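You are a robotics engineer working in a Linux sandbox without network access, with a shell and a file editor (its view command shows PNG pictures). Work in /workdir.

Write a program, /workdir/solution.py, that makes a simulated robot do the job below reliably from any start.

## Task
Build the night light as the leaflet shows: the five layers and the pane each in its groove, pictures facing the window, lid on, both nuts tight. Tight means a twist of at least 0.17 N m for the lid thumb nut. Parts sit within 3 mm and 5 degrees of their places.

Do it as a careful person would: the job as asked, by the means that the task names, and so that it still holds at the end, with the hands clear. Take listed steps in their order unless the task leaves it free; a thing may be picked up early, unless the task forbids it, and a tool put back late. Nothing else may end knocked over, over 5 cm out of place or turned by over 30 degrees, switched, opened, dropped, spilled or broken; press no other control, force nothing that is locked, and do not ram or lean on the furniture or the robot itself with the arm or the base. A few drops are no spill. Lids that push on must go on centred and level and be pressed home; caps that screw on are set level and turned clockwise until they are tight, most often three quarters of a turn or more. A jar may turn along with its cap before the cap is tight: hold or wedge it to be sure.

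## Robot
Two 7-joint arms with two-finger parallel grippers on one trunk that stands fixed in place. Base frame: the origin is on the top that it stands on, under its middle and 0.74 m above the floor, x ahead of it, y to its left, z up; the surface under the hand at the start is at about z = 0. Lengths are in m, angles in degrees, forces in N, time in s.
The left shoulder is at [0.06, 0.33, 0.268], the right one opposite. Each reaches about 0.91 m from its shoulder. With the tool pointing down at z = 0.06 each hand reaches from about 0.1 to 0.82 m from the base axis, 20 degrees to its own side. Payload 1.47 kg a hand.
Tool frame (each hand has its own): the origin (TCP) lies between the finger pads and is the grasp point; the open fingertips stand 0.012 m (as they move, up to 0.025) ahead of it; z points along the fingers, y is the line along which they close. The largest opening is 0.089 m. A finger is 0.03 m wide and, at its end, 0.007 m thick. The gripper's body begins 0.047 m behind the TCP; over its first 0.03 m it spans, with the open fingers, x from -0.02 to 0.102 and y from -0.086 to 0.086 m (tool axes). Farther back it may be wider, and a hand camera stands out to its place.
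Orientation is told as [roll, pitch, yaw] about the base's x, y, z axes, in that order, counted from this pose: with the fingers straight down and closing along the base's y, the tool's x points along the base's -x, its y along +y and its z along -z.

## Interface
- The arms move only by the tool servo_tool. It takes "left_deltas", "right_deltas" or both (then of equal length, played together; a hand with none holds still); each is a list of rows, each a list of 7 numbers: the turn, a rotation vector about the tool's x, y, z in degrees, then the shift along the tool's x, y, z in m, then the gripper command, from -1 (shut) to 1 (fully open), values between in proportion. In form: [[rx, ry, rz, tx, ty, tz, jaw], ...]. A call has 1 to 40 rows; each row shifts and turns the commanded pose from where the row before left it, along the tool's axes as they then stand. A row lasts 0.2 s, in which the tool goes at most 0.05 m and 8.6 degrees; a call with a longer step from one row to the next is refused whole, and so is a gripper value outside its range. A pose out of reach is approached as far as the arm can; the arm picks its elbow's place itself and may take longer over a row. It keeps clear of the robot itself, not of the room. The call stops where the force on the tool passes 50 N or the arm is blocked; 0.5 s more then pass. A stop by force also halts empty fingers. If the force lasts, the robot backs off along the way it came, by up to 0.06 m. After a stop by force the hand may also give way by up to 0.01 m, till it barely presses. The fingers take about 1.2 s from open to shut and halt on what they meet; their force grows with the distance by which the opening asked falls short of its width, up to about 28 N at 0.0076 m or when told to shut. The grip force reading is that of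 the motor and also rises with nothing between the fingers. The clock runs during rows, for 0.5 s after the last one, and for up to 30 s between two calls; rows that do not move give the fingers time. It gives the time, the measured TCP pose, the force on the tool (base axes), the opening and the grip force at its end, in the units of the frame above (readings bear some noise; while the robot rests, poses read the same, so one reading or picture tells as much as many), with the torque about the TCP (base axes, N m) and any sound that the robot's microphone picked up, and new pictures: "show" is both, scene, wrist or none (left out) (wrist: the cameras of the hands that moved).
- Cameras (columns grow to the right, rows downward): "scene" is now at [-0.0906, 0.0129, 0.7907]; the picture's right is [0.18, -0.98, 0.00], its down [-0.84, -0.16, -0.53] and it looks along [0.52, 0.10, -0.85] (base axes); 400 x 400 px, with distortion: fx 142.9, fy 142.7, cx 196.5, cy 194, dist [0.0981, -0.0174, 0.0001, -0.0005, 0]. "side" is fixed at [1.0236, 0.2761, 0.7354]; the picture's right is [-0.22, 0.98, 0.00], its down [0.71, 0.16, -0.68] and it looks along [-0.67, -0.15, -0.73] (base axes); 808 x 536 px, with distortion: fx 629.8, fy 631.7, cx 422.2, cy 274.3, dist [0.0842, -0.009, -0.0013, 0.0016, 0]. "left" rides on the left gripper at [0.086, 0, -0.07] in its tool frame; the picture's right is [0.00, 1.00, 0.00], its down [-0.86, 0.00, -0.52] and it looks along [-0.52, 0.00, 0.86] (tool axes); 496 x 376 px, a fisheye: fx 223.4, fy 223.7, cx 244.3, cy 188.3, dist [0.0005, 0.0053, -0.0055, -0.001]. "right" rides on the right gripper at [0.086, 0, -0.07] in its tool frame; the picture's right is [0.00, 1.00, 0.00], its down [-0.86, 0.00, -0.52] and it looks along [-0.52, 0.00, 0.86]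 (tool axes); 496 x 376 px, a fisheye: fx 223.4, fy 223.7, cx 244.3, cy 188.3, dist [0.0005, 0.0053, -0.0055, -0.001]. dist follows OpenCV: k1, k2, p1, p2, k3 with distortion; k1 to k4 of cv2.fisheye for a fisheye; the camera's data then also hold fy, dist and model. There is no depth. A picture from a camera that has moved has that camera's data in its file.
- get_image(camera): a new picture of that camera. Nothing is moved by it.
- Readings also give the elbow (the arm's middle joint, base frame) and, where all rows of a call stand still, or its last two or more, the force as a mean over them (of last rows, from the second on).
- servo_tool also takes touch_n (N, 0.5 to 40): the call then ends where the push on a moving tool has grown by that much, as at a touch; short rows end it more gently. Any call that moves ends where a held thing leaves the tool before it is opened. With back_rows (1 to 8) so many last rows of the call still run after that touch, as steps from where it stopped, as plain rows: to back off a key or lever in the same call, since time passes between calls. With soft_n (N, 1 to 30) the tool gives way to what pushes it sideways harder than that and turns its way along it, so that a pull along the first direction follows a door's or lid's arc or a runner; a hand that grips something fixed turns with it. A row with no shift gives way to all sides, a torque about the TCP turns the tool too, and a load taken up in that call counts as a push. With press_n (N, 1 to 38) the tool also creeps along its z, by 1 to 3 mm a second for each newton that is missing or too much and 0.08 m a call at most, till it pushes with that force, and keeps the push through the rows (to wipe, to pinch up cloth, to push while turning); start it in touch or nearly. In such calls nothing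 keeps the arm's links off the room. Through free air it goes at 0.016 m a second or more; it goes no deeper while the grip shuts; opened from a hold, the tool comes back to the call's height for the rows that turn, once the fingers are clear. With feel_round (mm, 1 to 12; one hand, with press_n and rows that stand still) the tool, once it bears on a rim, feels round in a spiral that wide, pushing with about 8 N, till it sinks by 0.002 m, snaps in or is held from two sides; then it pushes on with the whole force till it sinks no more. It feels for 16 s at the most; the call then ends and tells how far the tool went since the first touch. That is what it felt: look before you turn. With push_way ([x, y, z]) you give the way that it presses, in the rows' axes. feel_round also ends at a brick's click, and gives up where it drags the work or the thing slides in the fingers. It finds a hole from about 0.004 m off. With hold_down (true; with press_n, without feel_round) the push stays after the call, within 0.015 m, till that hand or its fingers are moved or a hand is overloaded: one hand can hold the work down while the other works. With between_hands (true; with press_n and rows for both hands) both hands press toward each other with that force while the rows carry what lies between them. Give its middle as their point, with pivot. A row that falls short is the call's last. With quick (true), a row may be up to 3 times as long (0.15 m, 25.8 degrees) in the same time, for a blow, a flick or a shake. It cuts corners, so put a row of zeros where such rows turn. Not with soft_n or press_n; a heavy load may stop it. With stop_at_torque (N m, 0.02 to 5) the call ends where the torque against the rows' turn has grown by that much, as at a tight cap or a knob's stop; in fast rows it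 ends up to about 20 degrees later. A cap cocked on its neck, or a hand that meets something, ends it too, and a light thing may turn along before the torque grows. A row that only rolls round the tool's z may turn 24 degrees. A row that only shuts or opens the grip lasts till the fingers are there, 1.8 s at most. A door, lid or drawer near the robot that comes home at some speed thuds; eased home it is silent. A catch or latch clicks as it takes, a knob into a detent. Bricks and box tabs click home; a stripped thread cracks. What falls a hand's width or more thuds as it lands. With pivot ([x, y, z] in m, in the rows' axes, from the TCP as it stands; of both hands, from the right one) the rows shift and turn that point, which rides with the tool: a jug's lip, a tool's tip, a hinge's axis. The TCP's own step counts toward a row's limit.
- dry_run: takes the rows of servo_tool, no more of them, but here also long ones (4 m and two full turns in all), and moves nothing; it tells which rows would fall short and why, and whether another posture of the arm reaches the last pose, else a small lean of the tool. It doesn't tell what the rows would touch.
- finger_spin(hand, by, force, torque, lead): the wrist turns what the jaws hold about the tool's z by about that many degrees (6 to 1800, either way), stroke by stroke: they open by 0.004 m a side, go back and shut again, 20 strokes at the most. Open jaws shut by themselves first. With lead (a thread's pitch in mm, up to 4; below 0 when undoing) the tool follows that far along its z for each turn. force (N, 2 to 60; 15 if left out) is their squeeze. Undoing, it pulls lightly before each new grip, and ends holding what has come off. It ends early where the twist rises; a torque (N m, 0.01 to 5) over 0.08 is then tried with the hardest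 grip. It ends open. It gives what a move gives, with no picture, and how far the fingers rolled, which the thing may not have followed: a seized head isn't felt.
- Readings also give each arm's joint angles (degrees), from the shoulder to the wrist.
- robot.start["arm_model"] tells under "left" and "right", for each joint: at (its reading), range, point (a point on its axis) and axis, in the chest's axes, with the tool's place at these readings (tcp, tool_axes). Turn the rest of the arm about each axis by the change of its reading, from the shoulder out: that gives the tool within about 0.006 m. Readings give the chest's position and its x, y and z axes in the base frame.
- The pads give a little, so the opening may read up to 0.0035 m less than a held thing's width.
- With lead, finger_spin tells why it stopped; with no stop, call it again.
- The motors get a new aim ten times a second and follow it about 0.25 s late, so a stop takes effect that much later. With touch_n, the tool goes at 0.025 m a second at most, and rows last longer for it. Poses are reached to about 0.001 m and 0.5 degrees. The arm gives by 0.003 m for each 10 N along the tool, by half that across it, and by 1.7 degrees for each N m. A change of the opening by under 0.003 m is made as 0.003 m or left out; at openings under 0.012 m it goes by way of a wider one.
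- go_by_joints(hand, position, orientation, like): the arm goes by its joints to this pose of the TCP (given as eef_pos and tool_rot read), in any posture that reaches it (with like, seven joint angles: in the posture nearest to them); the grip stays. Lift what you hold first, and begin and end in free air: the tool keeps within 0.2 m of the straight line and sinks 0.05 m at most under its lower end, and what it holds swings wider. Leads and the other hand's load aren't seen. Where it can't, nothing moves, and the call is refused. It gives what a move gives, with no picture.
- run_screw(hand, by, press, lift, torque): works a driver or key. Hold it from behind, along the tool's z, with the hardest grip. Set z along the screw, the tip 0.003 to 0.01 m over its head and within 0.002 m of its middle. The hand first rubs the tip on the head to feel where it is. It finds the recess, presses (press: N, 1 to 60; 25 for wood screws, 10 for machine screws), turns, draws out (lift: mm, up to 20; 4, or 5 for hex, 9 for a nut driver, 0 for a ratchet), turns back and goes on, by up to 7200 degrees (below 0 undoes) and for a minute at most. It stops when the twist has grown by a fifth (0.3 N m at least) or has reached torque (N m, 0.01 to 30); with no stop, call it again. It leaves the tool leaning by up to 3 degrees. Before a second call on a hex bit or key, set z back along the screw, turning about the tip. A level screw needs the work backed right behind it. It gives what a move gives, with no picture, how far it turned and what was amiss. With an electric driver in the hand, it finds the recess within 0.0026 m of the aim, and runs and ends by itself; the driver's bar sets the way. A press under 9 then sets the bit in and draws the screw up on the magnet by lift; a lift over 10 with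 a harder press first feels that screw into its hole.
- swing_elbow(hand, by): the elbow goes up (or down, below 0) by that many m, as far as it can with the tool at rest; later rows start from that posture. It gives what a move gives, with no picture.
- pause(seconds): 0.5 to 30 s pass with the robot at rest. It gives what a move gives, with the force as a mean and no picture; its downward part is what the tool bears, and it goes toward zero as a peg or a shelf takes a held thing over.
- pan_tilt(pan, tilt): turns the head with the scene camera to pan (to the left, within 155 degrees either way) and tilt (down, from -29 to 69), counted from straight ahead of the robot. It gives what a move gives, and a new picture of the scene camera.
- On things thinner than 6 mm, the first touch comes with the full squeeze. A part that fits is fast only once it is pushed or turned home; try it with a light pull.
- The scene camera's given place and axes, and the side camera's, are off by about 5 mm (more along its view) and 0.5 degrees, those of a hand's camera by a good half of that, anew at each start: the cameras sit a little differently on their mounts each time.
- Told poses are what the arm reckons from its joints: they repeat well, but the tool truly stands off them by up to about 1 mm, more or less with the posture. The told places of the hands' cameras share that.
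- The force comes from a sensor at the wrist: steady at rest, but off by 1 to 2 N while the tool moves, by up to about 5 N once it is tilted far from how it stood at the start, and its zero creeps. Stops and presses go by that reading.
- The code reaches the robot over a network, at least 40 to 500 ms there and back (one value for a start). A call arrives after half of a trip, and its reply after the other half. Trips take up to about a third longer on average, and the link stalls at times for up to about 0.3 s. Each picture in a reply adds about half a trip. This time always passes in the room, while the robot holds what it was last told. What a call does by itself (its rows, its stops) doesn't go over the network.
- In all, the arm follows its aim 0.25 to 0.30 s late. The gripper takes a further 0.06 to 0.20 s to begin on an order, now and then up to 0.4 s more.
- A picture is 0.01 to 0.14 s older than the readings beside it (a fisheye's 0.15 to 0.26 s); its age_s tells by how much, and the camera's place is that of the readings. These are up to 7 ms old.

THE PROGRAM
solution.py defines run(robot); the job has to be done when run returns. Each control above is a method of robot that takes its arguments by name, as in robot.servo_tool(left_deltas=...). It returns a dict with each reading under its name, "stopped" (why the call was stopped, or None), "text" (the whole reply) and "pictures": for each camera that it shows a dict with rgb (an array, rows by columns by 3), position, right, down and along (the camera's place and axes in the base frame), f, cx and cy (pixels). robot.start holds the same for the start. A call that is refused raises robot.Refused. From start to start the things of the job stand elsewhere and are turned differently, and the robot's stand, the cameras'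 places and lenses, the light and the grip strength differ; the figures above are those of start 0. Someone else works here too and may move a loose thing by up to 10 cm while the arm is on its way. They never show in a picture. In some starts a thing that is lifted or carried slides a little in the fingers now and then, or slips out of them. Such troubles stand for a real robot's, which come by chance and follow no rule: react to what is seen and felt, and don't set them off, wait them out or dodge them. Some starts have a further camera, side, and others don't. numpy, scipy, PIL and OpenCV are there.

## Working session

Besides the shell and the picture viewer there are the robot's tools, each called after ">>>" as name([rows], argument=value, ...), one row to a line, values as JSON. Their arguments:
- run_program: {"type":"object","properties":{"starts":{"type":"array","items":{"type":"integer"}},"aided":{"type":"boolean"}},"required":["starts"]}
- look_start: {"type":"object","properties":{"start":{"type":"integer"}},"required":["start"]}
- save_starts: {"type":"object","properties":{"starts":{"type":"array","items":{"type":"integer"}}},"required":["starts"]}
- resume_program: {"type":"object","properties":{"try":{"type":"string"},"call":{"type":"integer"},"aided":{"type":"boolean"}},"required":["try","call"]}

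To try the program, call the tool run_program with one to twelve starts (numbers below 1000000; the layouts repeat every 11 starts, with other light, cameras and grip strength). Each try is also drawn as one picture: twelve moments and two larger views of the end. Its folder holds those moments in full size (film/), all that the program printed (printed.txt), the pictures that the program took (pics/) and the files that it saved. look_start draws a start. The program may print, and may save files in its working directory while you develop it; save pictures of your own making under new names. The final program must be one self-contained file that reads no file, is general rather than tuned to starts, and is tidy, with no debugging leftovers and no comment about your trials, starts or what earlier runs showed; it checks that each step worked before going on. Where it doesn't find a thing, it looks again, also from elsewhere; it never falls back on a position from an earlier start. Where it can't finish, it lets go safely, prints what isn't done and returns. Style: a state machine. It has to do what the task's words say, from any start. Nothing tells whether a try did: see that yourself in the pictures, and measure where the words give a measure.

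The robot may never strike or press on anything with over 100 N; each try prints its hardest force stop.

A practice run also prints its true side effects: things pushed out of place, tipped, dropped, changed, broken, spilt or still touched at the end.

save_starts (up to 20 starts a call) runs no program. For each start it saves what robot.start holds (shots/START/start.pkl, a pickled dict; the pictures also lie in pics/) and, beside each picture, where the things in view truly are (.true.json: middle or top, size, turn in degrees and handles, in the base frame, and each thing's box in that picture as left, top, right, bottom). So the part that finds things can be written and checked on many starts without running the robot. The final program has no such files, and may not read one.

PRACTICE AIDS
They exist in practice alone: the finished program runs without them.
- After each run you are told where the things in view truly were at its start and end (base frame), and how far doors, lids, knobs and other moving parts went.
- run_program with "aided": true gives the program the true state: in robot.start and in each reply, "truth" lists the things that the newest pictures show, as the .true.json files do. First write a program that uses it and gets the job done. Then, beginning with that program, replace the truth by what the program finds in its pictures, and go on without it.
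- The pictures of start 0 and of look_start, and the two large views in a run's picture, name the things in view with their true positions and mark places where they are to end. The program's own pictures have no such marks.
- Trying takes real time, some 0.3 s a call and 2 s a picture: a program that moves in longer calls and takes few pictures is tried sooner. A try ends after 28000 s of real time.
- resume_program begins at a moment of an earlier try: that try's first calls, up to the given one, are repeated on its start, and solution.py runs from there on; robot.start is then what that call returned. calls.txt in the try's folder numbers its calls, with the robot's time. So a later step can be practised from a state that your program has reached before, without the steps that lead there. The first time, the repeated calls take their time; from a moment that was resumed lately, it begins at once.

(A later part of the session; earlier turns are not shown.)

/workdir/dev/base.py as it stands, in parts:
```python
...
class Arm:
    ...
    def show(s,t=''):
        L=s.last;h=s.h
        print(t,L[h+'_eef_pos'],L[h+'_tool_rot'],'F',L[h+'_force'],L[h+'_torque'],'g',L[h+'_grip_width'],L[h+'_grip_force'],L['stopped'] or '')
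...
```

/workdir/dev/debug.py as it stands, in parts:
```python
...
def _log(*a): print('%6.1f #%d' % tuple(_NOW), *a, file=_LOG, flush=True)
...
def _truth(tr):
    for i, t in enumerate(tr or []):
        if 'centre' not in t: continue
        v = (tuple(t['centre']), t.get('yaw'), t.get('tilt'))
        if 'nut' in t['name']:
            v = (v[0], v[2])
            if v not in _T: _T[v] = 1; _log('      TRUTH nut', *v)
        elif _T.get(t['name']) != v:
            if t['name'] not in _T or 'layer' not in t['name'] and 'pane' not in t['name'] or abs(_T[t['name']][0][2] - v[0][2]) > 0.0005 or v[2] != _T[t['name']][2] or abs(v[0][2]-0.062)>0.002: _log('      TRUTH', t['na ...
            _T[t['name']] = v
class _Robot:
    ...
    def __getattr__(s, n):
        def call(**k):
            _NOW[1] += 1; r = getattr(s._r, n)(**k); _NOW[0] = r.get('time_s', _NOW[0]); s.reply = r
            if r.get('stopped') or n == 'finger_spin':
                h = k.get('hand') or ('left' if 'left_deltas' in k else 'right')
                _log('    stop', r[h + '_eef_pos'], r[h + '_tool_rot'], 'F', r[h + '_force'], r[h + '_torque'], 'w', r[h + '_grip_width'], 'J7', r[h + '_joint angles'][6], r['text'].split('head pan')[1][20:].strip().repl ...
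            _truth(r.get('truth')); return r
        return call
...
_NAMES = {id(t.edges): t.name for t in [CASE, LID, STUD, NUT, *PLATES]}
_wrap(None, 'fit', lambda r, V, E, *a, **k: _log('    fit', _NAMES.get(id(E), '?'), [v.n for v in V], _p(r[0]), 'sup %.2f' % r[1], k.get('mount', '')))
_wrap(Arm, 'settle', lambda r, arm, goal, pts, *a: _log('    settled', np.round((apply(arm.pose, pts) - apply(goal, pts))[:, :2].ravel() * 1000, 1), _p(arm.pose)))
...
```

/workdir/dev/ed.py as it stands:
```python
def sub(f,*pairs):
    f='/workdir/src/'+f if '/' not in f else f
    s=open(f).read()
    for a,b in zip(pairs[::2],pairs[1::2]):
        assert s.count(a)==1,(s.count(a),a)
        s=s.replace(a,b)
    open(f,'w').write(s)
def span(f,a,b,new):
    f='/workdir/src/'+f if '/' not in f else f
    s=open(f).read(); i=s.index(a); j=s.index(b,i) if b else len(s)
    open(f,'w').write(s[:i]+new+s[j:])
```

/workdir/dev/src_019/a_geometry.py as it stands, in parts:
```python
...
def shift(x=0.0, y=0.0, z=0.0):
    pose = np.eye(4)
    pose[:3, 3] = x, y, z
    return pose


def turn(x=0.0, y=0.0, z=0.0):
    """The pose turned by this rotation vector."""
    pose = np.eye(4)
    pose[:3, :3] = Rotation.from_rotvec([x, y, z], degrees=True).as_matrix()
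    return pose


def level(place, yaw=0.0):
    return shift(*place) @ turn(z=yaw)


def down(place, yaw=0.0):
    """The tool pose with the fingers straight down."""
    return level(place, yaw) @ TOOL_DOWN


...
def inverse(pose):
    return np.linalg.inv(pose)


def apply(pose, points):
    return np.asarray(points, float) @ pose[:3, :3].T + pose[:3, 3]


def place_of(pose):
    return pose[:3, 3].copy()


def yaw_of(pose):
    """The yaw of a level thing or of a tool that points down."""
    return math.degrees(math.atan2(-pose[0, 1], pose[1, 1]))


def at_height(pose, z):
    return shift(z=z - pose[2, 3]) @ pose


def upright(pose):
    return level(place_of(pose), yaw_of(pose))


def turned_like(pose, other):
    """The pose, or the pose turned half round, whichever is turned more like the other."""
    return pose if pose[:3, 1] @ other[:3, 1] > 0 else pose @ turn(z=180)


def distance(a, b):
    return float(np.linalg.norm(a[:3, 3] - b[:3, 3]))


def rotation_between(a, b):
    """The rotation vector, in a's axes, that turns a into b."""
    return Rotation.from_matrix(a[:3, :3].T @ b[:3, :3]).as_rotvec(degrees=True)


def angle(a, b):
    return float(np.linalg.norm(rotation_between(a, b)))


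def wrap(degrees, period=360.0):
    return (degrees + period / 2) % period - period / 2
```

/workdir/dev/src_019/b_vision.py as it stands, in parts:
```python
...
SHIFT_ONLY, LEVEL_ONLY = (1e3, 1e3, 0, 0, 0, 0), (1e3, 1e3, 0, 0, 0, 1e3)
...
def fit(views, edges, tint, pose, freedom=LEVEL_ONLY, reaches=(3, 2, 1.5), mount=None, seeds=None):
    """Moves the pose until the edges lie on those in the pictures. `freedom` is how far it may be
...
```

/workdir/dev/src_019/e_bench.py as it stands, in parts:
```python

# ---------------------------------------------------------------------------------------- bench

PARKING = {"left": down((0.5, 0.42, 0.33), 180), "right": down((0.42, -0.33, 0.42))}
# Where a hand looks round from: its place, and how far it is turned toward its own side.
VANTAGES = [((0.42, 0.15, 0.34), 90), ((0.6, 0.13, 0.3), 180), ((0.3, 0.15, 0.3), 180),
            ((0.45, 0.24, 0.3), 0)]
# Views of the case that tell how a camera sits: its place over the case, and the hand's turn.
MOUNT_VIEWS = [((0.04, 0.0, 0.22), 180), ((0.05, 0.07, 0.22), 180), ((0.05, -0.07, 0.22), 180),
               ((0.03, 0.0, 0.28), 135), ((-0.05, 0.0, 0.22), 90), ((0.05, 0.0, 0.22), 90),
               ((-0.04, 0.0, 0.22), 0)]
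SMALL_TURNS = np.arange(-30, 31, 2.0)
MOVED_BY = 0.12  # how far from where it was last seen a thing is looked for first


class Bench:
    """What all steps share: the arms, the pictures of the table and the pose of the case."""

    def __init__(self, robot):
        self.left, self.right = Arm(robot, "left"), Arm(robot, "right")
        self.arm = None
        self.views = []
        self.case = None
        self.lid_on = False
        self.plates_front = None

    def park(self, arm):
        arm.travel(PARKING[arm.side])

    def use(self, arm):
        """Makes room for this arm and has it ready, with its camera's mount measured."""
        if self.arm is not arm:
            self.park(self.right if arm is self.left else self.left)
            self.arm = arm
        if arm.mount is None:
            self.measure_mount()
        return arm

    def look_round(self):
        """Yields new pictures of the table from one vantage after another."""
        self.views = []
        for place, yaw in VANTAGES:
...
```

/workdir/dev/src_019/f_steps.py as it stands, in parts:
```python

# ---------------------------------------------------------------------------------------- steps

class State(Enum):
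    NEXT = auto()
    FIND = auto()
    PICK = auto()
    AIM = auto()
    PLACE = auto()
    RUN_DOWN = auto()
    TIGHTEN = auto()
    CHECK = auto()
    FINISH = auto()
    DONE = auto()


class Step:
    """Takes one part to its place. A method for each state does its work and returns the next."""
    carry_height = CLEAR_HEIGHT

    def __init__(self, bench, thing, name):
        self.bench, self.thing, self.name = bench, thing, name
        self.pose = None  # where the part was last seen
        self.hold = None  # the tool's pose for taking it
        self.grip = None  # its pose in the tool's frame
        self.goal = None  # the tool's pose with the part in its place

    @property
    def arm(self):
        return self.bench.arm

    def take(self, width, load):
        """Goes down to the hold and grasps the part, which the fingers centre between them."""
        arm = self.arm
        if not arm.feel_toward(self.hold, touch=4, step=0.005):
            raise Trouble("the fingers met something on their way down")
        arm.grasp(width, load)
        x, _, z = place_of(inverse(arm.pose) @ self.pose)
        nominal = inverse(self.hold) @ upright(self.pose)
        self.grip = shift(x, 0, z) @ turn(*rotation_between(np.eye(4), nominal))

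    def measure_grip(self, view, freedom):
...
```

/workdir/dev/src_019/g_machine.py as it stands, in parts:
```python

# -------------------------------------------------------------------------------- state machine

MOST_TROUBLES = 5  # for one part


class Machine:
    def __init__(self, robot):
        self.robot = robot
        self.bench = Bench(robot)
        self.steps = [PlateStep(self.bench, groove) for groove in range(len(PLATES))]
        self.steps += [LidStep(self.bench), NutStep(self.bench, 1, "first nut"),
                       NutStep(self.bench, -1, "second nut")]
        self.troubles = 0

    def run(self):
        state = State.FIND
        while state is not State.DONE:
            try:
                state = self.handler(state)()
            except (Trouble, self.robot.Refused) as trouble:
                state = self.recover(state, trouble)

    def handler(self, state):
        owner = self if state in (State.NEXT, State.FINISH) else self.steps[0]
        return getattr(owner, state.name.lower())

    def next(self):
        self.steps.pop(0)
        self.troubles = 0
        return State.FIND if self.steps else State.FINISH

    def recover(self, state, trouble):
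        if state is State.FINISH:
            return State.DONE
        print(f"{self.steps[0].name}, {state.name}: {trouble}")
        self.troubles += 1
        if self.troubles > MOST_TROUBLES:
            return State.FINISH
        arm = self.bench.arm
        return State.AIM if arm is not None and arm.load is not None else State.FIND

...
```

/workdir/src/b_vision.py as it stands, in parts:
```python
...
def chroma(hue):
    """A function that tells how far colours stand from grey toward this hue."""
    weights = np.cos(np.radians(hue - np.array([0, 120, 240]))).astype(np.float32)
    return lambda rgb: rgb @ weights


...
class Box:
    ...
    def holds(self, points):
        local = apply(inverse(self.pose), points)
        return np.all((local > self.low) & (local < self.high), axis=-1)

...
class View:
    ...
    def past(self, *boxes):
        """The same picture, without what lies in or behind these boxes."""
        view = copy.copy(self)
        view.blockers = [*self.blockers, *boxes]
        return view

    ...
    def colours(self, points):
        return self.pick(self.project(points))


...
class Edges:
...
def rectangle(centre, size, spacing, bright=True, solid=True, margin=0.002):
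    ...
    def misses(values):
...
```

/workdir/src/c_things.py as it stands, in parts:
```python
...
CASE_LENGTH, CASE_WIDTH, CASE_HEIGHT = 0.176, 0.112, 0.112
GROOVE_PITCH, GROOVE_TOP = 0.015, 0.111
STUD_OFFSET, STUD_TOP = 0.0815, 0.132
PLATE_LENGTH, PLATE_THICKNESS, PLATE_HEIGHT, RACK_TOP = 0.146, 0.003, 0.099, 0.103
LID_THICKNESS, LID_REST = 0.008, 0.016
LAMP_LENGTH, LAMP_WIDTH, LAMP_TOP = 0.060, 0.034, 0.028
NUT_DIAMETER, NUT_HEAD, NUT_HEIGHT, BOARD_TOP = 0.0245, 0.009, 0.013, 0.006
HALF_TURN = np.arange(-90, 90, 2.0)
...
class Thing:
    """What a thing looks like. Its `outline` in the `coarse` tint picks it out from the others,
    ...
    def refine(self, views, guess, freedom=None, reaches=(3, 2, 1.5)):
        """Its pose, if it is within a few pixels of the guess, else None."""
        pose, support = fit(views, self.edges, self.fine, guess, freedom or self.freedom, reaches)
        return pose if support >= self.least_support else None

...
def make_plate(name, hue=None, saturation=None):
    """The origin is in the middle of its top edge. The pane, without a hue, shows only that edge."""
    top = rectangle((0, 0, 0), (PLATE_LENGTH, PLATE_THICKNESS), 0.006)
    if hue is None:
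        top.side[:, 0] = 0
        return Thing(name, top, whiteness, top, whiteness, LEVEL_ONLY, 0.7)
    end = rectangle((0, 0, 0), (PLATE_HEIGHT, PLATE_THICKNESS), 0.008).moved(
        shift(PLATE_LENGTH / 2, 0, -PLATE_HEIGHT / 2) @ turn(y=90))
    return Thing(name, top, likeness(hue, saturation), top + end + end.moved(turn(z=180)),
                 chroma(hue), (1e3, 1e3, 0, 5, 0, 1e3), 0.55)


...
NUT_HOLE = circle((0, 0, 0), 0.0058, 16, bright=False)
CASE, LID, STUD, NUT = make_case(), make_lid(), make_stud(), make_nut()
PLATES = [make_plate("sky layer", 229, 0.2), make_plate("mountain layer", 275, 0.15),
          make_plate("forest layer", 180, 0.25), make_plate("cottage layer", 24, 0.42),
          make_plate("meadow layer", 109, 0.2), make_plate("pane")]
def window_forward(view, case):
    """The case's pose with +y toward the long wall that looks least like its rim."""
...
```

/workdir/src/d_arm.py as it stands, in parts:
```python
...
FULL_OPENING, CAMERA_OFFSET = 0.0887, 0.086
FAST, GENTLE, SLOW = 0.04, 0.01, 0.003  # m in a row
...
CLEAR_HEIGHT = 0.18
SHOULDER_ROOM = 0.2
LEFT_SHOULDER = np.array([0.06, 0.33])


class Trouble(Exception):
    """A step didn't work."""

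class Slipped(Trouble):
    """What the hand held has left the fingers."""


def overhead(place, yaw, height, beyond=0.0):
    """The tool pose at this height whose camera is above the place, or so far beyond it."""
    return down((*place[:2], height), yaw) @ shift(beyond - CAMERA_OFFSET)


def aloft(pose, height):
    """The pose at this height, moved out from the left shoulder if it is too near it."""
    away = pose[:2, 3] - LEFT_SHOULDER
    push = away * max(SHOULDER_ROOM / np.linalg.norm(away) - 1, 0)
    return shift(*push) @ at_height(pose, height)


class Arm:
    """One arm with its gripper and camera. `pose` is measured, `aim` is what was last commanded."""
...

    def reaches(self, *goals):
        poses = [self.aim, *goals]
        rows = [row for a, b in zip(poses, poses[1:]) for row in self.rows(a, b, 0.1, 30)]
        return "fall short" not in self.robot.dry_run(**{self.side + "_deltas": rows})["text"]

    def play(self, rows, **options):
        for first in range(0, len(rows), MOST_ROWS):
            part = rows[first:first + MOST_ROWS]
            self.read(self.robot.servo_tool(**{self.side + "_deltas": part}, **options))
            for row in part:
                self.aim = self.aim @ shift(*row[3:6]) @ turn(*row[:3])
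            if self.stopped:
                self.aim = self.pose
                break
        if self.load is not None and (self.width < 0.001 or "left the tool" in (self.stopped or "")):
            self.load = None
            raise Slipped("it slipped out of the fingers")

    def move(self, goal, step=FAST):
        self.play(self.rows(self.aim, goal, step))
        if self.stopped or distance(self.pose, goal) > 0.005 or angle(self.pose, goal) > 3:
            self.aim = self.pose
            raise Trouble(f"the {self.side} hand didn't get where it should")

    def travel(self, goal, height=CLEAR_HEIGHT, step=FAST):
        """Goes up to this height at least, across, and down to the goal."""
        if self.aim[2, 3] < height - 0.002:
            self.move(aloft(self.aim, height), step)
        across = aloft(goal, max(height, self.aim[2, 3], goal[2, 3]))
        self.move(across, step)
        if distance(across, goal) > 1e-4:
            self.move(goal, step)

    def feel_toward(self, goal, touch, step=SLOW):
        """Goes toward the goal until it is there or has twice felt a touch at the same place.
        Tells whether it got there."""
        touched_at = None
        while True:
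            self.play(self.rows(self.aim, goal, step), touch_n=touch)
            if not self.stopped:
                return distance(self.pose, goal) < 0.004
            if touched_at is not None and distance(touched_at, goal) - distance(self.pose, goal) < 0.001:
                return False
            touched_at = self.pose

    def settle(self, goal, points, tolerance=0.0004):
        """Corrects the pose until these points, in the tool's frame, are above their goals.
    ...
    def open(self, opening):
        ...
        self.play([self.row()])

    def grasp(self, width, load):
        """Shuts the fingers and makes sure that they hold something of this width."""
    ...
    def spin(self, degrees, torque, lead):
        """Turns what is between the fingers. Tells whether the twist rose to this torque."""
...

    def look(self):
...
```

```bash
cd /workdir/dev && python - <<'E'
from ed import *
sub('c_things.py','''    top = rectangle((0, 0, 0), (PLATE_LENGTH, PLATE_THICKNESS), 0.006)
    if hue is None:
        top.side[:, 0] = 0
        return Thing(name, top, whiteness, top, whiteness, LEVEL_ONLY, 0.7)
''','''    top = rectangle((0, 0, 0), (PLATE_LENGTH, PLATE_THICKNESS), 0.006)
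    if hue is None:
        top.side[:, 0] = 0
        return Thing(name, top, whiteness, top, whiteness, ANY_HEIGHT, 0.7)
''','''chroma(hue), (1e3, 1e3, 0, 5, 0, 1e3), 0.55)''','''chroma(hue), (1e3, 1e3, 5, 5, 0, 1e3), 0.55)''')
sub('d_arm.py','''class Slipped(Trouble):
    """What the hand held has left the fingers."""
''','''class OutOfReach(Trouble):
    """This arm can't get there."""
''','''            raise Slipped("it slipped''','''            raise Trouble("it slipped''')
span('d_arm.py','    def move(self','    def feel_toward','''    def move(self, goal, step=FAST):
        self.play(self.rows(self.aim, goal, step))
        if self.stopped:
            raise Trouble(f"the {self.side} hand met something")
        if distance(self.pose, goal) > 0.005 or angle(self.pose, goal) > 3:
            self.aim = self.pose
            raise OutOfReach(f"the {self.side} hand didn't get where it should")

    def route(self, goal, height=CLEAR_HEIGHT):
        """The poses on the way to the goal: up to this height at least, across, and down."""
        up = [aloft(self.aim, height)] if self.aim[2, 3] < height - 0.002 else []
        across = [aloft(goal, max(height, goal[2, 3]))]
        return up + across + ([goal] if distance(across[0], goal) > 1e-4 else [])

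    def travel(self, goal, height=CLEAR_HEIGHT, step=FAST):
        for pose in self.route(goal, height):
            self.move(pose, step)

''')
span('d_arm.py','    def reaches(self','    def play','''    def reaches(self, goal, *further):
        """Whether the arm can travel to the goal and go on straight to the further poses."""
        poses = [self.aim, *self.route(goal), *further]
        rows = [row for a, b in zip(poses, poses[1:]) for row in self.rows(a, b, 0.1, 30)]
        return "fall short" not in self.robot.dry_run(**{self.side + "_deltas": rows})["text"]

''')
open('/workdir/src/e_bench.py','w').write('''

# ---------------------------------------------------------------------------------------- bench

LEAFLET_SIDE = Box(np.eye(4), (-1, -1, -1), (1, -0.01, 1))  # no part is looked for or fetched here
OVER_THE_WORK = (0.42, 0.15, 0.34)  # a hand comes and goes by this place, higher than the leaflet
PARKING = {"left": down((0.5, 0.42, 0.34), 180), "right": down((0.42, -0.33, 0.42))}
# Where a hand looks round from: its place, and how far it is turned toward its own side.
VANTAGES = [(OVER_THE_WORK, 90), ((0.6, 0.13, 0.26), 180), ((0.3, 0.15, 0.3), 180),
            ((0.45, 0.28, 0.26), 0), ((0.3, 0.12, 0.24), 45)]
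# Further views of the case that tell how a camera sits: its place over the case, and the turn.
MOUNT_VIEWS = [((0.05, 0.07, 0.22), 180), ((0.05, -0.07, 0.22), 180), ((0.03, 0.0, 0.28), 135),
               ((-0.05, 0.0, 0.22), 90), ((0.05, 0.0, 0.22), 90), ((-0.04, 0.0, 0.22), 0)]
SMALL_TURNS = np.arange(-30, 31, 2.0)
MOVED_BY = 0.12  # how far from where it was last seen a thing is looked for first


class Bench:
    """What all steps share: the arms, the pictures of the table and the pose of the case."""

    def __init__(self, robot):
        self.arms = {side: Arm(robot, side) for side in PARKING}
        self.arm = None  # the one at work
        self.overviews = []
        self.close_view = None
        self.case = None
        self.lid_on = False
        self.plates_front = None  # a pose with +y toward where the plates' pictures face

    def park(self, arm):
        if arm is self.arm:
            arm.travel(down(OVER_THE_WORK, arm.sign * 90))
            self.arm = None
        arm.travel(PARKING[arm.side], OVER_THE_WORK[2])

    def use(self, side):
        """Makes room for this arm and has it ready, with its camera's mount measured."""
        arm = self.arms[side]
        if self.arm is not arm:
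            self.park(self.arms[OTHER[side]])
            arm.travel(down(OVER_THE_WORK, arm.sign * 90), OVER_THE_WORK[2])
            self.arm = arm
        if arm.mount is None:
            self.measure_mount()
        return arm

    def look_round(self):
        """Yields new pictures of the table from one vantage after another."""
        self.overviews = []
        for place, yaw in VANTAGES:
            vantage = down(place, self.arm.sign * yaw)
            if self.arm.reaches(vantage):
                self.arm.travel(vantage)
                self.overviews.append(self.arm.look())
                yield self.overviews[-1]

    def case_box(self, margin=0.005):
        x, y = CASE_LENGTH / 2 + margin, CASE_WIDTH / 2 + margin
        return Box(self.case, (-x, -y, -1), (x, y, CASE_HEIGHT + LAMP_TOP))

    def sightings(self, thing, height, last_seen, yaws=HALF_TURN, hidden=()):
        """Yields poses that a thing may have: the last known one, those in the pictures at hand,
        then those in new pictures."""
        if last_seen is not None:
            yield last_seen
        at_hand = [view for view in (self.close_view, *self.overviews) if view is not None]
        for view in itertools.chain(at_hand, self.look_round()):
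            middle = level((*view.tool[:2, 3], height))
            pose = thing.find(view.past(LEAFLET_SIDE, *hidden), middle, 0.27, yaws)
            if pose is not None:
                yield pose

    def close_in(self, thing, pose, viewpoint, yaws):
        """Takes the camera to its viewpoint for a thing that was seen at this pose, until the thing
        is found where it is expected. Returns its pose, or None."""
        goal = viewpoint(pose)
        for _ in range(4):
            if goal is None or LEAFLET_SIDE.holds(place_of(pose)) or not self.arm.reaches(goal):
                break
            self.arm.travel(goal)
            view = self.arm.look()
            pose = thing.find(view, upright(pose), MOVED_BY, yaws)
            if pose is None:
                break
            goal = viewpoint(pose)
            if goal is not None and distance(goal, view.tool) < 0.008 and angle(goal, view.tool) < 3:
                self.close_view = view
                return pose
        return None

    def locate(self, thing, sightings, viewpoint, yaws=SMALL_TURNS):
        """The first of the sightings that a close look bears out."""
        for sighting in sightings:
            pose = self.close_in(thing, sighting, viewpoint, yaws)
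            if pose is not None:
                return pose
        raise OutOfReach(f"the {self.arm.side} hand finds no {thing.name} within its reach")

    def case_top(self):
        """What shows of the case from above, and how high that thing's origin is."""
        return (LID, CASE_HEIGHT) if self.lid_on else (CASE, 0.0)

    def sight_case(self, view):
        """Updates the pose of the case from this picture. Tells whether it stood as expected."""
        thing, height = self.case_top()
        if self.arm.load is not None:
            view = view.past(Box(view.tool, *self.arm.load))
        expected = at_height(self.case, height)
        pose = thing.refine([view], expected)
        if pose is None:
            pose = thing.find(view, expected, MOVED_BY, SMALL_TURNS)
        if pose is None:
            raise CaseLost("the case isn't where it was")
        self.case = at_height(pose, 0.0)
        return distance(pose, expected) < 0.005 and angle(pose, expected) < 3

    def locate_case(self):
        thing, height = self.case_top()
        last_seen = None if self.case is None else at_height(self.case, height)
        pose = self.locate(thing, self.sightings(thing, height, last_seen),
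                           lambda pose: overhead(place_of(pose), 180, 0.22, 0.04))
        pose = at_height(pose, 0.0)
        self.case = window_forward(self.close_view, pose) if self.case is None else turned_like(pose, self.case)

    def measure_mount(self):
        """Measures how the camera truly sits on the hand, from several views of the case."""
        arm = self.arm
        arm.open(FULL_OPENING)
        self.locate_case()
        views = [self.close_view]
        for (x, y, z), yaw in MOUNT_VIEWS:
            vantage = overhead(place_of(self.case) + (x, y, 0), arm.sign * yaw, z)
            if arm.reaches(vantage):
                arm.travel(vantage)
                views.append(arm.look())
        thing, height = self.case_top()
        pose = at_height(self.case, height)
        seeds = [thing.find(view, pose, 0.02, np.arange(-4, 5)) for view in views]
        if len(views) < 4 or any(seed is None for seed in seeds):
            raise Trouble("the case doesn't show from all sides")
        mount = np.zeros(6)
        pose, support = fit(views, thing.edges, thing.fine, pose, LEVEL_ONLY, (2, 2, 1.5), mount, seeds)
        if support < thing.least_support:
            raise Trouble("the pictures of the case don't agree")
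        arm.mount, self.case = mount, at_height(pose, 0.0)

    def clears_case(self, pose):
        """Whether the gripper and its camera stay off the case at this tool pose."""
        xs, ys = np.meshgrid(np.linspace(-0.03, 0.102, 12), np.linspace(-1, 1, 9))
        body = np.dstack([xs, ys * np.where(xs < 0.04, 0.075, 0.035), np.full_like(xs, -0.047)])
        fingers = [(x, y, 0.02) for x in (-0.015, 0.015) for y in (-0.04, 0, 0.04)]
        return not self.case_box().holds(apply(pose, np.vstack([body.reshape(-1, 3), fingers]))).any()
''')
sub('d_arm.py','''class OutOfReach(Trouble):
    """This arm can't get there."""
''','''class OutOfReach(Trouble):
    """This arm can't get there."""


class CaseLost(Trouble):
    """The case has to be looked for anew."""
''','''LEFT_SHOULDER = np.array([0.06, 0.33])
''','''LEFT_SHOULDER = np.array([0.06, 0.33])
OTHER = {"left": "right", "right": "left"}
''')
open('/workdir/src/f_steps.py','w').write('''

# ---------------------------------------------------------------------------------------- steps

class State(Enum):
    FIND = auto()
    PICK = auto()
    AIM = auto()
    PLACE = auto()
    RUN_DOWN = auto()
    TIGHTEN = auto()
    CHECK = auto()
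    PUT_BACK = auto()
    NEXT = auto()
    FINISH = auto()
    DONE = auto()


# Where a part is set, from where it is reckoned to fit, as one attempt after another misses.
OFFSETS = [(0, 0), (0.001, 0), (-0.001, 0), (0, 0.001), (0, -0.001)]


class Step:
    """Takes one part to its place. A method for each state does its work and returns the next."""
    side = "right"
    carry_height = CLEAR_HEIGHT

    def __init__(self, bench, thing, name):
        self.bench, self.thing, self.name = bench, thing, name
        self.pose = None  # where the part was last seen
        self.hold = None  # the tool's pose for taking it
        self.grip = None  # its pose in the tool's frame
        self.goal = None  # the tool's pose with the part in its place
        self.misses = 0

    @property
    def arm(self):
        return self.bench.arm

    def sightings(self, height, yaws=HALF_TURN):
        return self.bench.sightings(self.thing, height, self.pose, yaws, [self.bench.case_box()])

    def take(self, width, load):
        """Goes down to the hold and grasps the part, which the fingers centre between them."""
        arm = self.arm
        if not arm.feel_toward(self.hold, touch=4, step=0.005):
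            raise Trouble("the fingers met something on their way down")
        arm.grasp(width, load)
        x, _, z = place_of(inverse(arm.pose) @ self.pose)
        nominal = inverse(self.hold) @ upright(self.pose)
        self.grip = shift(x, 0, z) @ turn(*rotation_between(np.eye(4), nominal))

    def measure_grip(self, view, freedom):
        """Corrects the part's pose in the hand from this picture."""
        seen = self.thing.refine([view], view.tool @ self.grip, freedom, (6, 3, 2, 1.5))
        if seen is None:
            raise Trouble("it doesn't sit in the hand as it should")
        self.grip = inverse(view.tool) @ seen

    def raised(self, lift):
        return shift(z=lift) @ self.goal

    def line_up(self, lift, points, tolerance):
        """Holds the part this far above its place, with these points of it right over theirs."""
        self.goal = self.goal @ shift(*OFFSETS[self.misses % len(OFFSETS)])
        self.arm.settle(self.raised(lift), apply(self.grip, points), tolerance)

    def lower(self, lift, near_enough, touch, step):
        """Lowers the part until it is `lift` above its place or rests on something."""
        self.arm.feel_toward(self.raised(lift), touch, step)
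        if self.arm.height > self.raised(near_enough)[2, 3]:
            self.misses += 1
            self.arm.move(at_height(self.arm.aim, self.carry_height), GENTLE)
            raise Trouble("it didn't go into its place")

    def put_back(self):
        arm = self.arm
        arm.travel(at_height(self.hold, self.carry_height), self.carry_height, 0.02)
        arm.move(shift(z=0.03) @ self.hold, GENTLE)
        arm.settle(shift(z=0.02) @ self.hold, [place_of(self.grip)])
        arm.feel_toward(self.hold, touch=4)
        arm.open(arm.width + 0.02)
        return State.FIND


class PlateStep(Step):
    side = "left"
    carry_height = 0.25
    HOLD_HEIGHT = 0.007  # of the TCP over the top edge
    LOAD = ((-0.075, -0.003, 0.004), (0.075, 0.003, 0.11))
    FEET = [(-PLATE_LENGTH / 2, 0, -PLATE_HEIGHT), (PLATE_LENGTH / 2, 0, -PLATE_HEIGHT)]

    def __init__(self, bench, groove):
        super().__init__(bench, PLATES[groove], PLATES[groove].name)
        self.seat = shift(0, (groove - 2.5) * GROOVE_PITCH, GROOVE_TOP)

    @staticmethod
    def viewpoint(pose, beyond=0.04):
        """The tool pose that has the camera in the plate's plane."""
        return overhead(place_of(pose), 180 + wrap(yaw_of(pose), 180), pose[2, 3] + 0.085, beyond)

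    def find_front(self, sky):
        """The sky's pose with +y toward the side that shows the moon."""
        xs, zs = np.meshgrid(np.linspace(-0.06, 0.06, 80), np.linspace(-0.06, -0.01, 20))
        face = np.dstack([xs, 0 * xs, zs])
        counts = []
        for side in (1, -1):
            self.arm.travel(self.viewpoint(sky @ shift(y=side * 0.06)))
            yellow = chroma(50)(self.arm.look().colours(apply(sky, face)))
            counts.append(np.sum(yellow > np.median(yellow) + 40))
        return sky if counts[0] >= counts[1] else sky @ turn(z=180)

    def find(self):
        """A second picture, from past the plate's end, tells how it leans."""
        bench = self.bench
        arm = bench.use(self.side)
        arm.open(0.024)
        pose = bench.locate(self.thing, self.sightings(RACK_TOP), self.viewpoint)
        if bench.plates_front is None:
            bench.plates_front = self.find_front(upright(pose))
        self.pose = turned_like(pose, bench.plates_front)
        for beyond in (0.135, 0.12, 0.105, 0.09):
            if arm.reaches(self.viewpoint(pose, beyond)):
                arm.travel(self.viewpoint(pose, beyond))
                self.pose, _ = fit([bench.close_view, arm.look()], self.thing.edges, self.thing.fine,
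                                   self.pose, (0, 1e3, 0, 5, 0, 1e3), (6, 4, 2, 1.5))
                break
        return State.PICK

    def pick(self):
        """A plate that leans in its slot is taken above its foot, so that the fingers right it."""
        arm = self.arm
        foot = apply(self.pose, (0, 0, -PLATE_HEIGHT + 0.006))
        self.hold = down((*foot[:2], self.pose[2, 3] + self.HOLD_HEIGHT), yaw_of(self.viewpoint(self.pose)))
        arm.travel(shift(z=0.03) @ self.hold)
        arm.settle(shift(z=0.024) @ self.hold, [(-0.07, 0, 0.1), (0.07, 0, 0.1)], 0.0006)
        self.take(PLATE_THICKNESS, self.LOAD)
        arm.move(at_height(self.hold, self.carry_height), GENTLE)
        return State.AIM

    def aim(self):
        bench, arm = self.bench, self.arm
        for _ in range(4):
            self.goal = bench.case @ self.seat @ inverse(self.grip)
            arm.travel(at_height(self.goal, self.carry_height), self.carry_height, 0.02)
            if bench.sight_case(arm.look()):
                break
        self.goal = bench.case @ self.seat @ inverse(self.grip)
        arm.move(self.raised(PLATE_HEIGHT + 0.012), GENTLE)
        view = arm.look()
        if not bench.sight_case(view):
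            raise Trouble("the case has moved")
        self.measure_grip(view, (3, 1, 0, 0.5, 0, 0.5))
        self.goal = bench.case @ self.seat @ inverse(self.grip)
        self.line_up(PLATE_HEIGHT + 0.009, self.FEET, 0.0005)
        return State.PLACE

    def place(self):
        """The fingers can't follow the plate all the way; it drops the last bit in its groove."""
        self.lower(0.012, PLATE_HEIGHT / 2, touch=4, step=0.005)
        self.arm.open(0.008)
        return State.CHECK

    def check(self):
        bench, arm = self.bench, self.arm
        arm.travel(self.viewpoint(bench.case @ self.seat), step=0.02)
        view = arm.look()
        bench.sight_case(view)
        seat = bench.case @ self.seat
        seen = self.thing.refine([view], seat, (1e3, 1e3, 10, 0, 0, 1e3), (5, 3, 2, 1.5))
        if seen is None or distance(seen, seat) > 0.005:
            raise Trouble("it isn't home in its groove")
        return State.NEXT


class LidStep(Step):
    carry_height = 0.2
    HOLD_HEIGHT = LAMP_TOP + 0.005
    LOAD = ((-0.092, -0.06, 0.02), (0.092, 0.06, 0.036))
    HOLES = [(-STUD_OFFSET, 0, 0), (STUD_OFFSET, 0, 0)]

    def __init__(self, bench):
        super().__init__(bench, LID, "lid")

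    def hold_for(self, pose):
        """A reachable tool pose at the lamp box that keeps the camera off the case, or None."""
        on_case = pose[2, 3] > CASE_HEIGHT / 2
        for half in (0, 180):
            hold = down(apply(pose, (0, 0, self.HOLD_HEIGHT)), wrap(yaw_of(pose), 180) + half)
            if (on_case or self.bench.clears_case(hold)) and self.arm.reaches(hold):
                return hold
        return None

    def viewpoint(self, pose):
        self.hold = self.hold_for(pose)
        if self.hold is None:
            return None
        return overhead(place_of(pose), yaw_of(self.hold), max(CLEAR_HEIGHT, pose[2, 3] + 0.1), 0.03)

    def find(self):
        self.bench.use(self.side).open(0.06)
        self.pose = self.bench.locate(LID, self.sightings(LID_REST), self.viewpoint)
        return State.PICK

    def pick(self):
        arm = self.arm
        arm.travel(shift(z=0.04) @ self.hold)
        seen = LID.find(arm.look(), self.pose, 0.01, np.arange(-4, 5, 2))
        if seen is None:
            raise Trouble("it isn't where it was")
        self.pose = seen
        self.hold = down(apply(seen, (0, 0, self.HOLD_HEIGHT)), yaw_of(turned_like(seen, self.hold)))
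        self.take(LAMP_WIDTH, self.LOAD)
        arm.move(aloft(self.hold, self.carry_height), GENTLE)
        return State.AIM

    def goal_now(self):
        """The tool's pose with the lid on the case and the camera at the far end."""
        seat = at_height(self.bench.case, CASE_HEIGHT)
        goals = (pose @ inverse(self.grip) for pose in (seat, seat @ turn(z=180)))
        return max(goals, key=lambda goal: goal[0, 0])

    def aim(self):
        """The lid hides the case, so it is first held back far enough for one end to show."""
        bench, arm = self.bench, self.arm
        for _ in range(4):
            arm.travel(at_height(self.goal_now(), 0.24) @ shift(-0.035), self.carry_height, 0.02)
            if bench.sight_case(arm.look()):
                break
        self.goal = self.goal_now()
        arm.move(self.raised(0.04), GENTLE)
        self.measure_grip(arm.look(), (5, 1, 5, 0.3, 0.3, 0.5))
        self.goal = self.goal_now()
        self.line_up(0.028, self.HOLES, 0.0004)
        return State.PLACE

    def place(self):
        self.lower(-0.006, 0.014, touch=4, step=SLOW)
        self.arm.open(0.05)
        return State.CHECK

    def check(self):
        bench, arm = self.bench, self.arm
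        seat = at_height(bench.case, CASE_HEIGHT)
        arm.travel(overhead(place_of(seat), yaw_of(self.goal), 0.21, 0.07), self.carry_height, 0.02)
        view = arm.look()
        self.pose = LID.find(view, seat, MOVED_BY, SMALL_TURNS)
        if self.pose is None or abs(self.pose[2, 3] - CASE_HEIGHT) > 0.003:
            raise Trouble("it doesn't lie flat on the case")
        for x, y, _ in self.HOLES:
            if STUD.find(view, self.pose @ shift(x, y, STUD_TOP - CASE_HEIGHT), 0.002, [0]) is None:
                raise Trouble("a stud doesn't show through it")
        bench.case, bench.lid_on = at_height(self.pose, 0.0), True
        return State.NEXT


class NutStep(Step):
    HOLD_HEIGHT = 0.0135
    LOAD = ((-0.013, -0.013, 0.012), (0.013, 0.013, 0.032))
    THREAD_START, SEATED = 0.137, 0.133  # heights of its top
    PITCH = 1.0  # mm
    SNUG, TIGHT = 0.1, 0.25  # N m, the latter with a margin over what is asked for

    def __init__(self, bench, end, name):
        super().__init__(bench, NUT, name)
        self.end = end
        self.tight = False

    def viewpoint(self, pose):
        """Also chooses a reachable hold that keeps the camera off the case."""
        for yaw in self.arm.sign * np.array([0, 90, 45, 135, 180, -135]):
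            self.hold = down(apply(pose, (0, 0, self.HOLD_HEIGHT)), yaw)
            goal = overhead(place_of(pose), yaw, CLEAR_HEIGHT)
            if self.bench.clears_case(self.hold) and self.arm.reaches(goal, aloft(self.hold, CLEAR_HEIGHT), self.hold):
                return goal
        return None

    def find(self):
        self.bench.use(self.side).open(0.05)
        self.pose = self.bench.locate(NUT, self.sightings(BOARD_TOP + NUT_HEIGHT, [0]), self.viewpoint, [0])
        return State.PICK

    def pick(self):
        arm = self.arm
        arm.travel(shift(z=0.035) @ self.hold)
        seen = NUT.refine([self.bench.close_view, arm.look()], self.pose, (1e3, 1e3, 1e3, 0, 0, 0), (10, 5, 2, 1.5))
        if seen is None:
            raise Trouble("it isn't where it was")
        self.pose = seen
        self.hold = down(apply(seen, (0, 0, self.HOLD_HEIGHT)), yaw_of(self.hold))
        arm.settle(shift(z=0.015) @ self.hold, [(0, 0, 0.02)])
        self.take(NUT_DIAMETER, self.LOAD)
        arm.move(shift(z=0.04) @ self.hold, GENTLE)
        arm.move(aloft(self.hold, CLEAR_HEIGHT), GENTLE)
        return State.AIM

    def stud(self, height=STUD_TOP):
        return self.bench.case @ shift(self.end * STUD_OFFSET, 0, height)

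    def look_at_stud(self):
        """A picture from right above the stud, with the fingers over the lid."""
        for _ in range(4):
            yaw = yaw_of(self.bench.case) + (180 if self.end > 0 else 0)
            self.arm.travel(overhead(place_of(self.stud()), yaw, 0.185), step=0.02)
            view = self.arm.look()
            if self.bench.sight_case(view):
                return view
        raise Trouble("the case doesn't keep still")

    def aim(self):
        arm = self.arm
        view = self.look_at_stud()
        stud = STUD.find(view, self.stud(), 0.003, [0])
        if stud is None:
            raise Trouble("its stud isn't to be seen")
        seen, _ = fit([view], NUT_HOLE, green, view.tool @ self.grip, (0, 0, 5, 0, 0, 0), (6, 3, 1.5))
        self.grip = inverse(view.tool) @ seen
        tool = down((*stud[:2, 3], self.THREAD_START), yaw_of(view.tool))
        self.goal = tool @ shift(*-place_of(self.grip))
        arm.travel(self.raised(0.02), step=0.02)
        self.line_up(0.013, [(0, 0, -NUT_HEIGHT)], 0.0003)
        return State.PLACE

    def place(self):
        self.lower(-0.004, 0.0072, touch=3, step=0.002)
        self.pose = at_height(upright(self.goal @ self.grip), self.THREAD_START)
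        self.arm.open(0.034)
        return State.RUN_DOWN

    def run_down(self):
        arm = self.arm
        self.hold = down(apply(self.pose, (0, 0, self.HOLD_HEIGHT)), yaw_of(arm.pose))
        if distance(arm.pose, self.hold) > 0.01:
            arm.travel(shift(z=0.015) @ self.hold)
        if not arm.feel_toward(self.hold, touch=4):
            raise Trouble("the fingers met something on their way down")
        if not any(arm.spin(900, self.SNUG, self.PITCH) for _ in range(3)):
            raise Trouble("it doesn't run down its thread")
        return State.TIGHTEN

    def tighten(self):
        self.tight = self.arm.spin(60, self.TIGHT, self.PITCH)
        if not self.tight:
            raise Trouble("the twist didn't rise far enough")
        return State.CHECK

    def check(self):
        """Two pictures tell how high the nut sits."""
        arm = self.arm
        arm.open(0.04)
        first = self.look_at_stud()
        arm.move(arm.aim @ shift(0.06), 0.02)
        self.pose = NUT.find(first, self.stud(self.SEATED), 0.004, [0])
        if self.pose is not None:
            self.pose = NUT.refine([first, arm.look()], self.pose, (1e3, 1e3, 1e3, 0, 0, 0), (10, 5, 2, 1.5))
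        if self.pose is None:
            return State.FIND
        if not self.tight:
            return State.RUN_DOWN
        if distance(self.pose, self.stud(self.SEATED)) > 0.0025:
            raise Trouble("it doesn't sit on the lid")
        return State.NEXT
''')
open('/workdir/src/g_machine.py','w').write('''

# -------------------------------------------------------------------------------- state machine

MOST_TROUBLES = 8  # for one part


class Machine:
    def __init__(self, robot):
        self.robot = robot
        self.bench = Bench(robot)
        self.steps = [PlateStep(self.bench, groove) for groove in range(len(PLATES))]
        self.steps += [LidStep(self.bench), NutStep(self.bench, 1, "first nut"),
                       NutStep(self.bench, -1, "second nut")]
        self.troubles = 0

    def run(self):
        state = State.FIND
        while state is not State.DONE:
            try:
                state = self.handler(state)()
            except (Trouble, self.robot.Refused) as trouble:
                state = self.recover(state, trouble)
            if self.troubles > MOST_TROUBLES and state not in (State.PUT_BACK, State.NEXT, State.DONE):
                state = State.FINISH

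    def handler(self, state):
        owner = self if state in (State.NEXT, State.FINISH) else self.steps[0]
        return getattr(owner, state.name.lower())

    def recover(self, state, trouble):
        """The state to go on from after this trouble."""
        if state is State.FINISH:
            return State.DONE
        step, arm = self.steps[0], self.bench.arm
        print(f"{step.name}, {state.name}: {trouble}")
        self.troubles += 1
        if isinstance(trouble, OutOfReach):
            step.side = OTHER[step.side]
        if isinstance(trouble, CaseLost):
            arm.mount = None
        if arm is not None and arm.load is not None:
            if state is State.PUT_BACK and self.troubles > MOST_TROUBLES + 2:
                return State.FINISH
            hopeless = isinstance(trouble, (OutOfReach, CaseLost)) or self.troubles % 3 == 0
            return State.PUT_BACK if hopeless or state is State.PUT_BACK else State.AIM
        return State.CHECK if state in (State.PLACE, State.RUN_DOWN, State.TIGHTEN) else State.FIND

    def next(self):
        self.steps.pop(0)
        self.troubles = 0
        return State.FIND if self.steps else State.FINISH

    def finish(self):
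        if self.steps:
            print("Not done:", ", ".join(step.name for step in self.steps))
        if self.bench.arm is not None:
            self.bench.park(self.bench.arm)
        return State.DONE


def run(robot):
    Machine(robot).run()
''')
sub('/workdir/dev/debug.py',"""k.get('mount', '')))""","""a[4] if len(a) > 4 else ''))""",
"""            _truth(r.get('truth')); return r""","""                if n == 'finger_spin': _log('      yaws', [(t['name'][-4:], t['yaw']) for t in r.get('truth', []) if 'nut' in t['name'] and t['centre'][2] > 0.1 or 'case' in t['name']])
            _truth(r.get('truth')); return r""",
"""            if v not in _T: _T[v] = 1;""","""            if v not in _T and not 0.14 < v[0][2]: _T[v] = 1;""")
E
cd .. && ./mk.sh dev/debug.py
```

```text
(no output)
```

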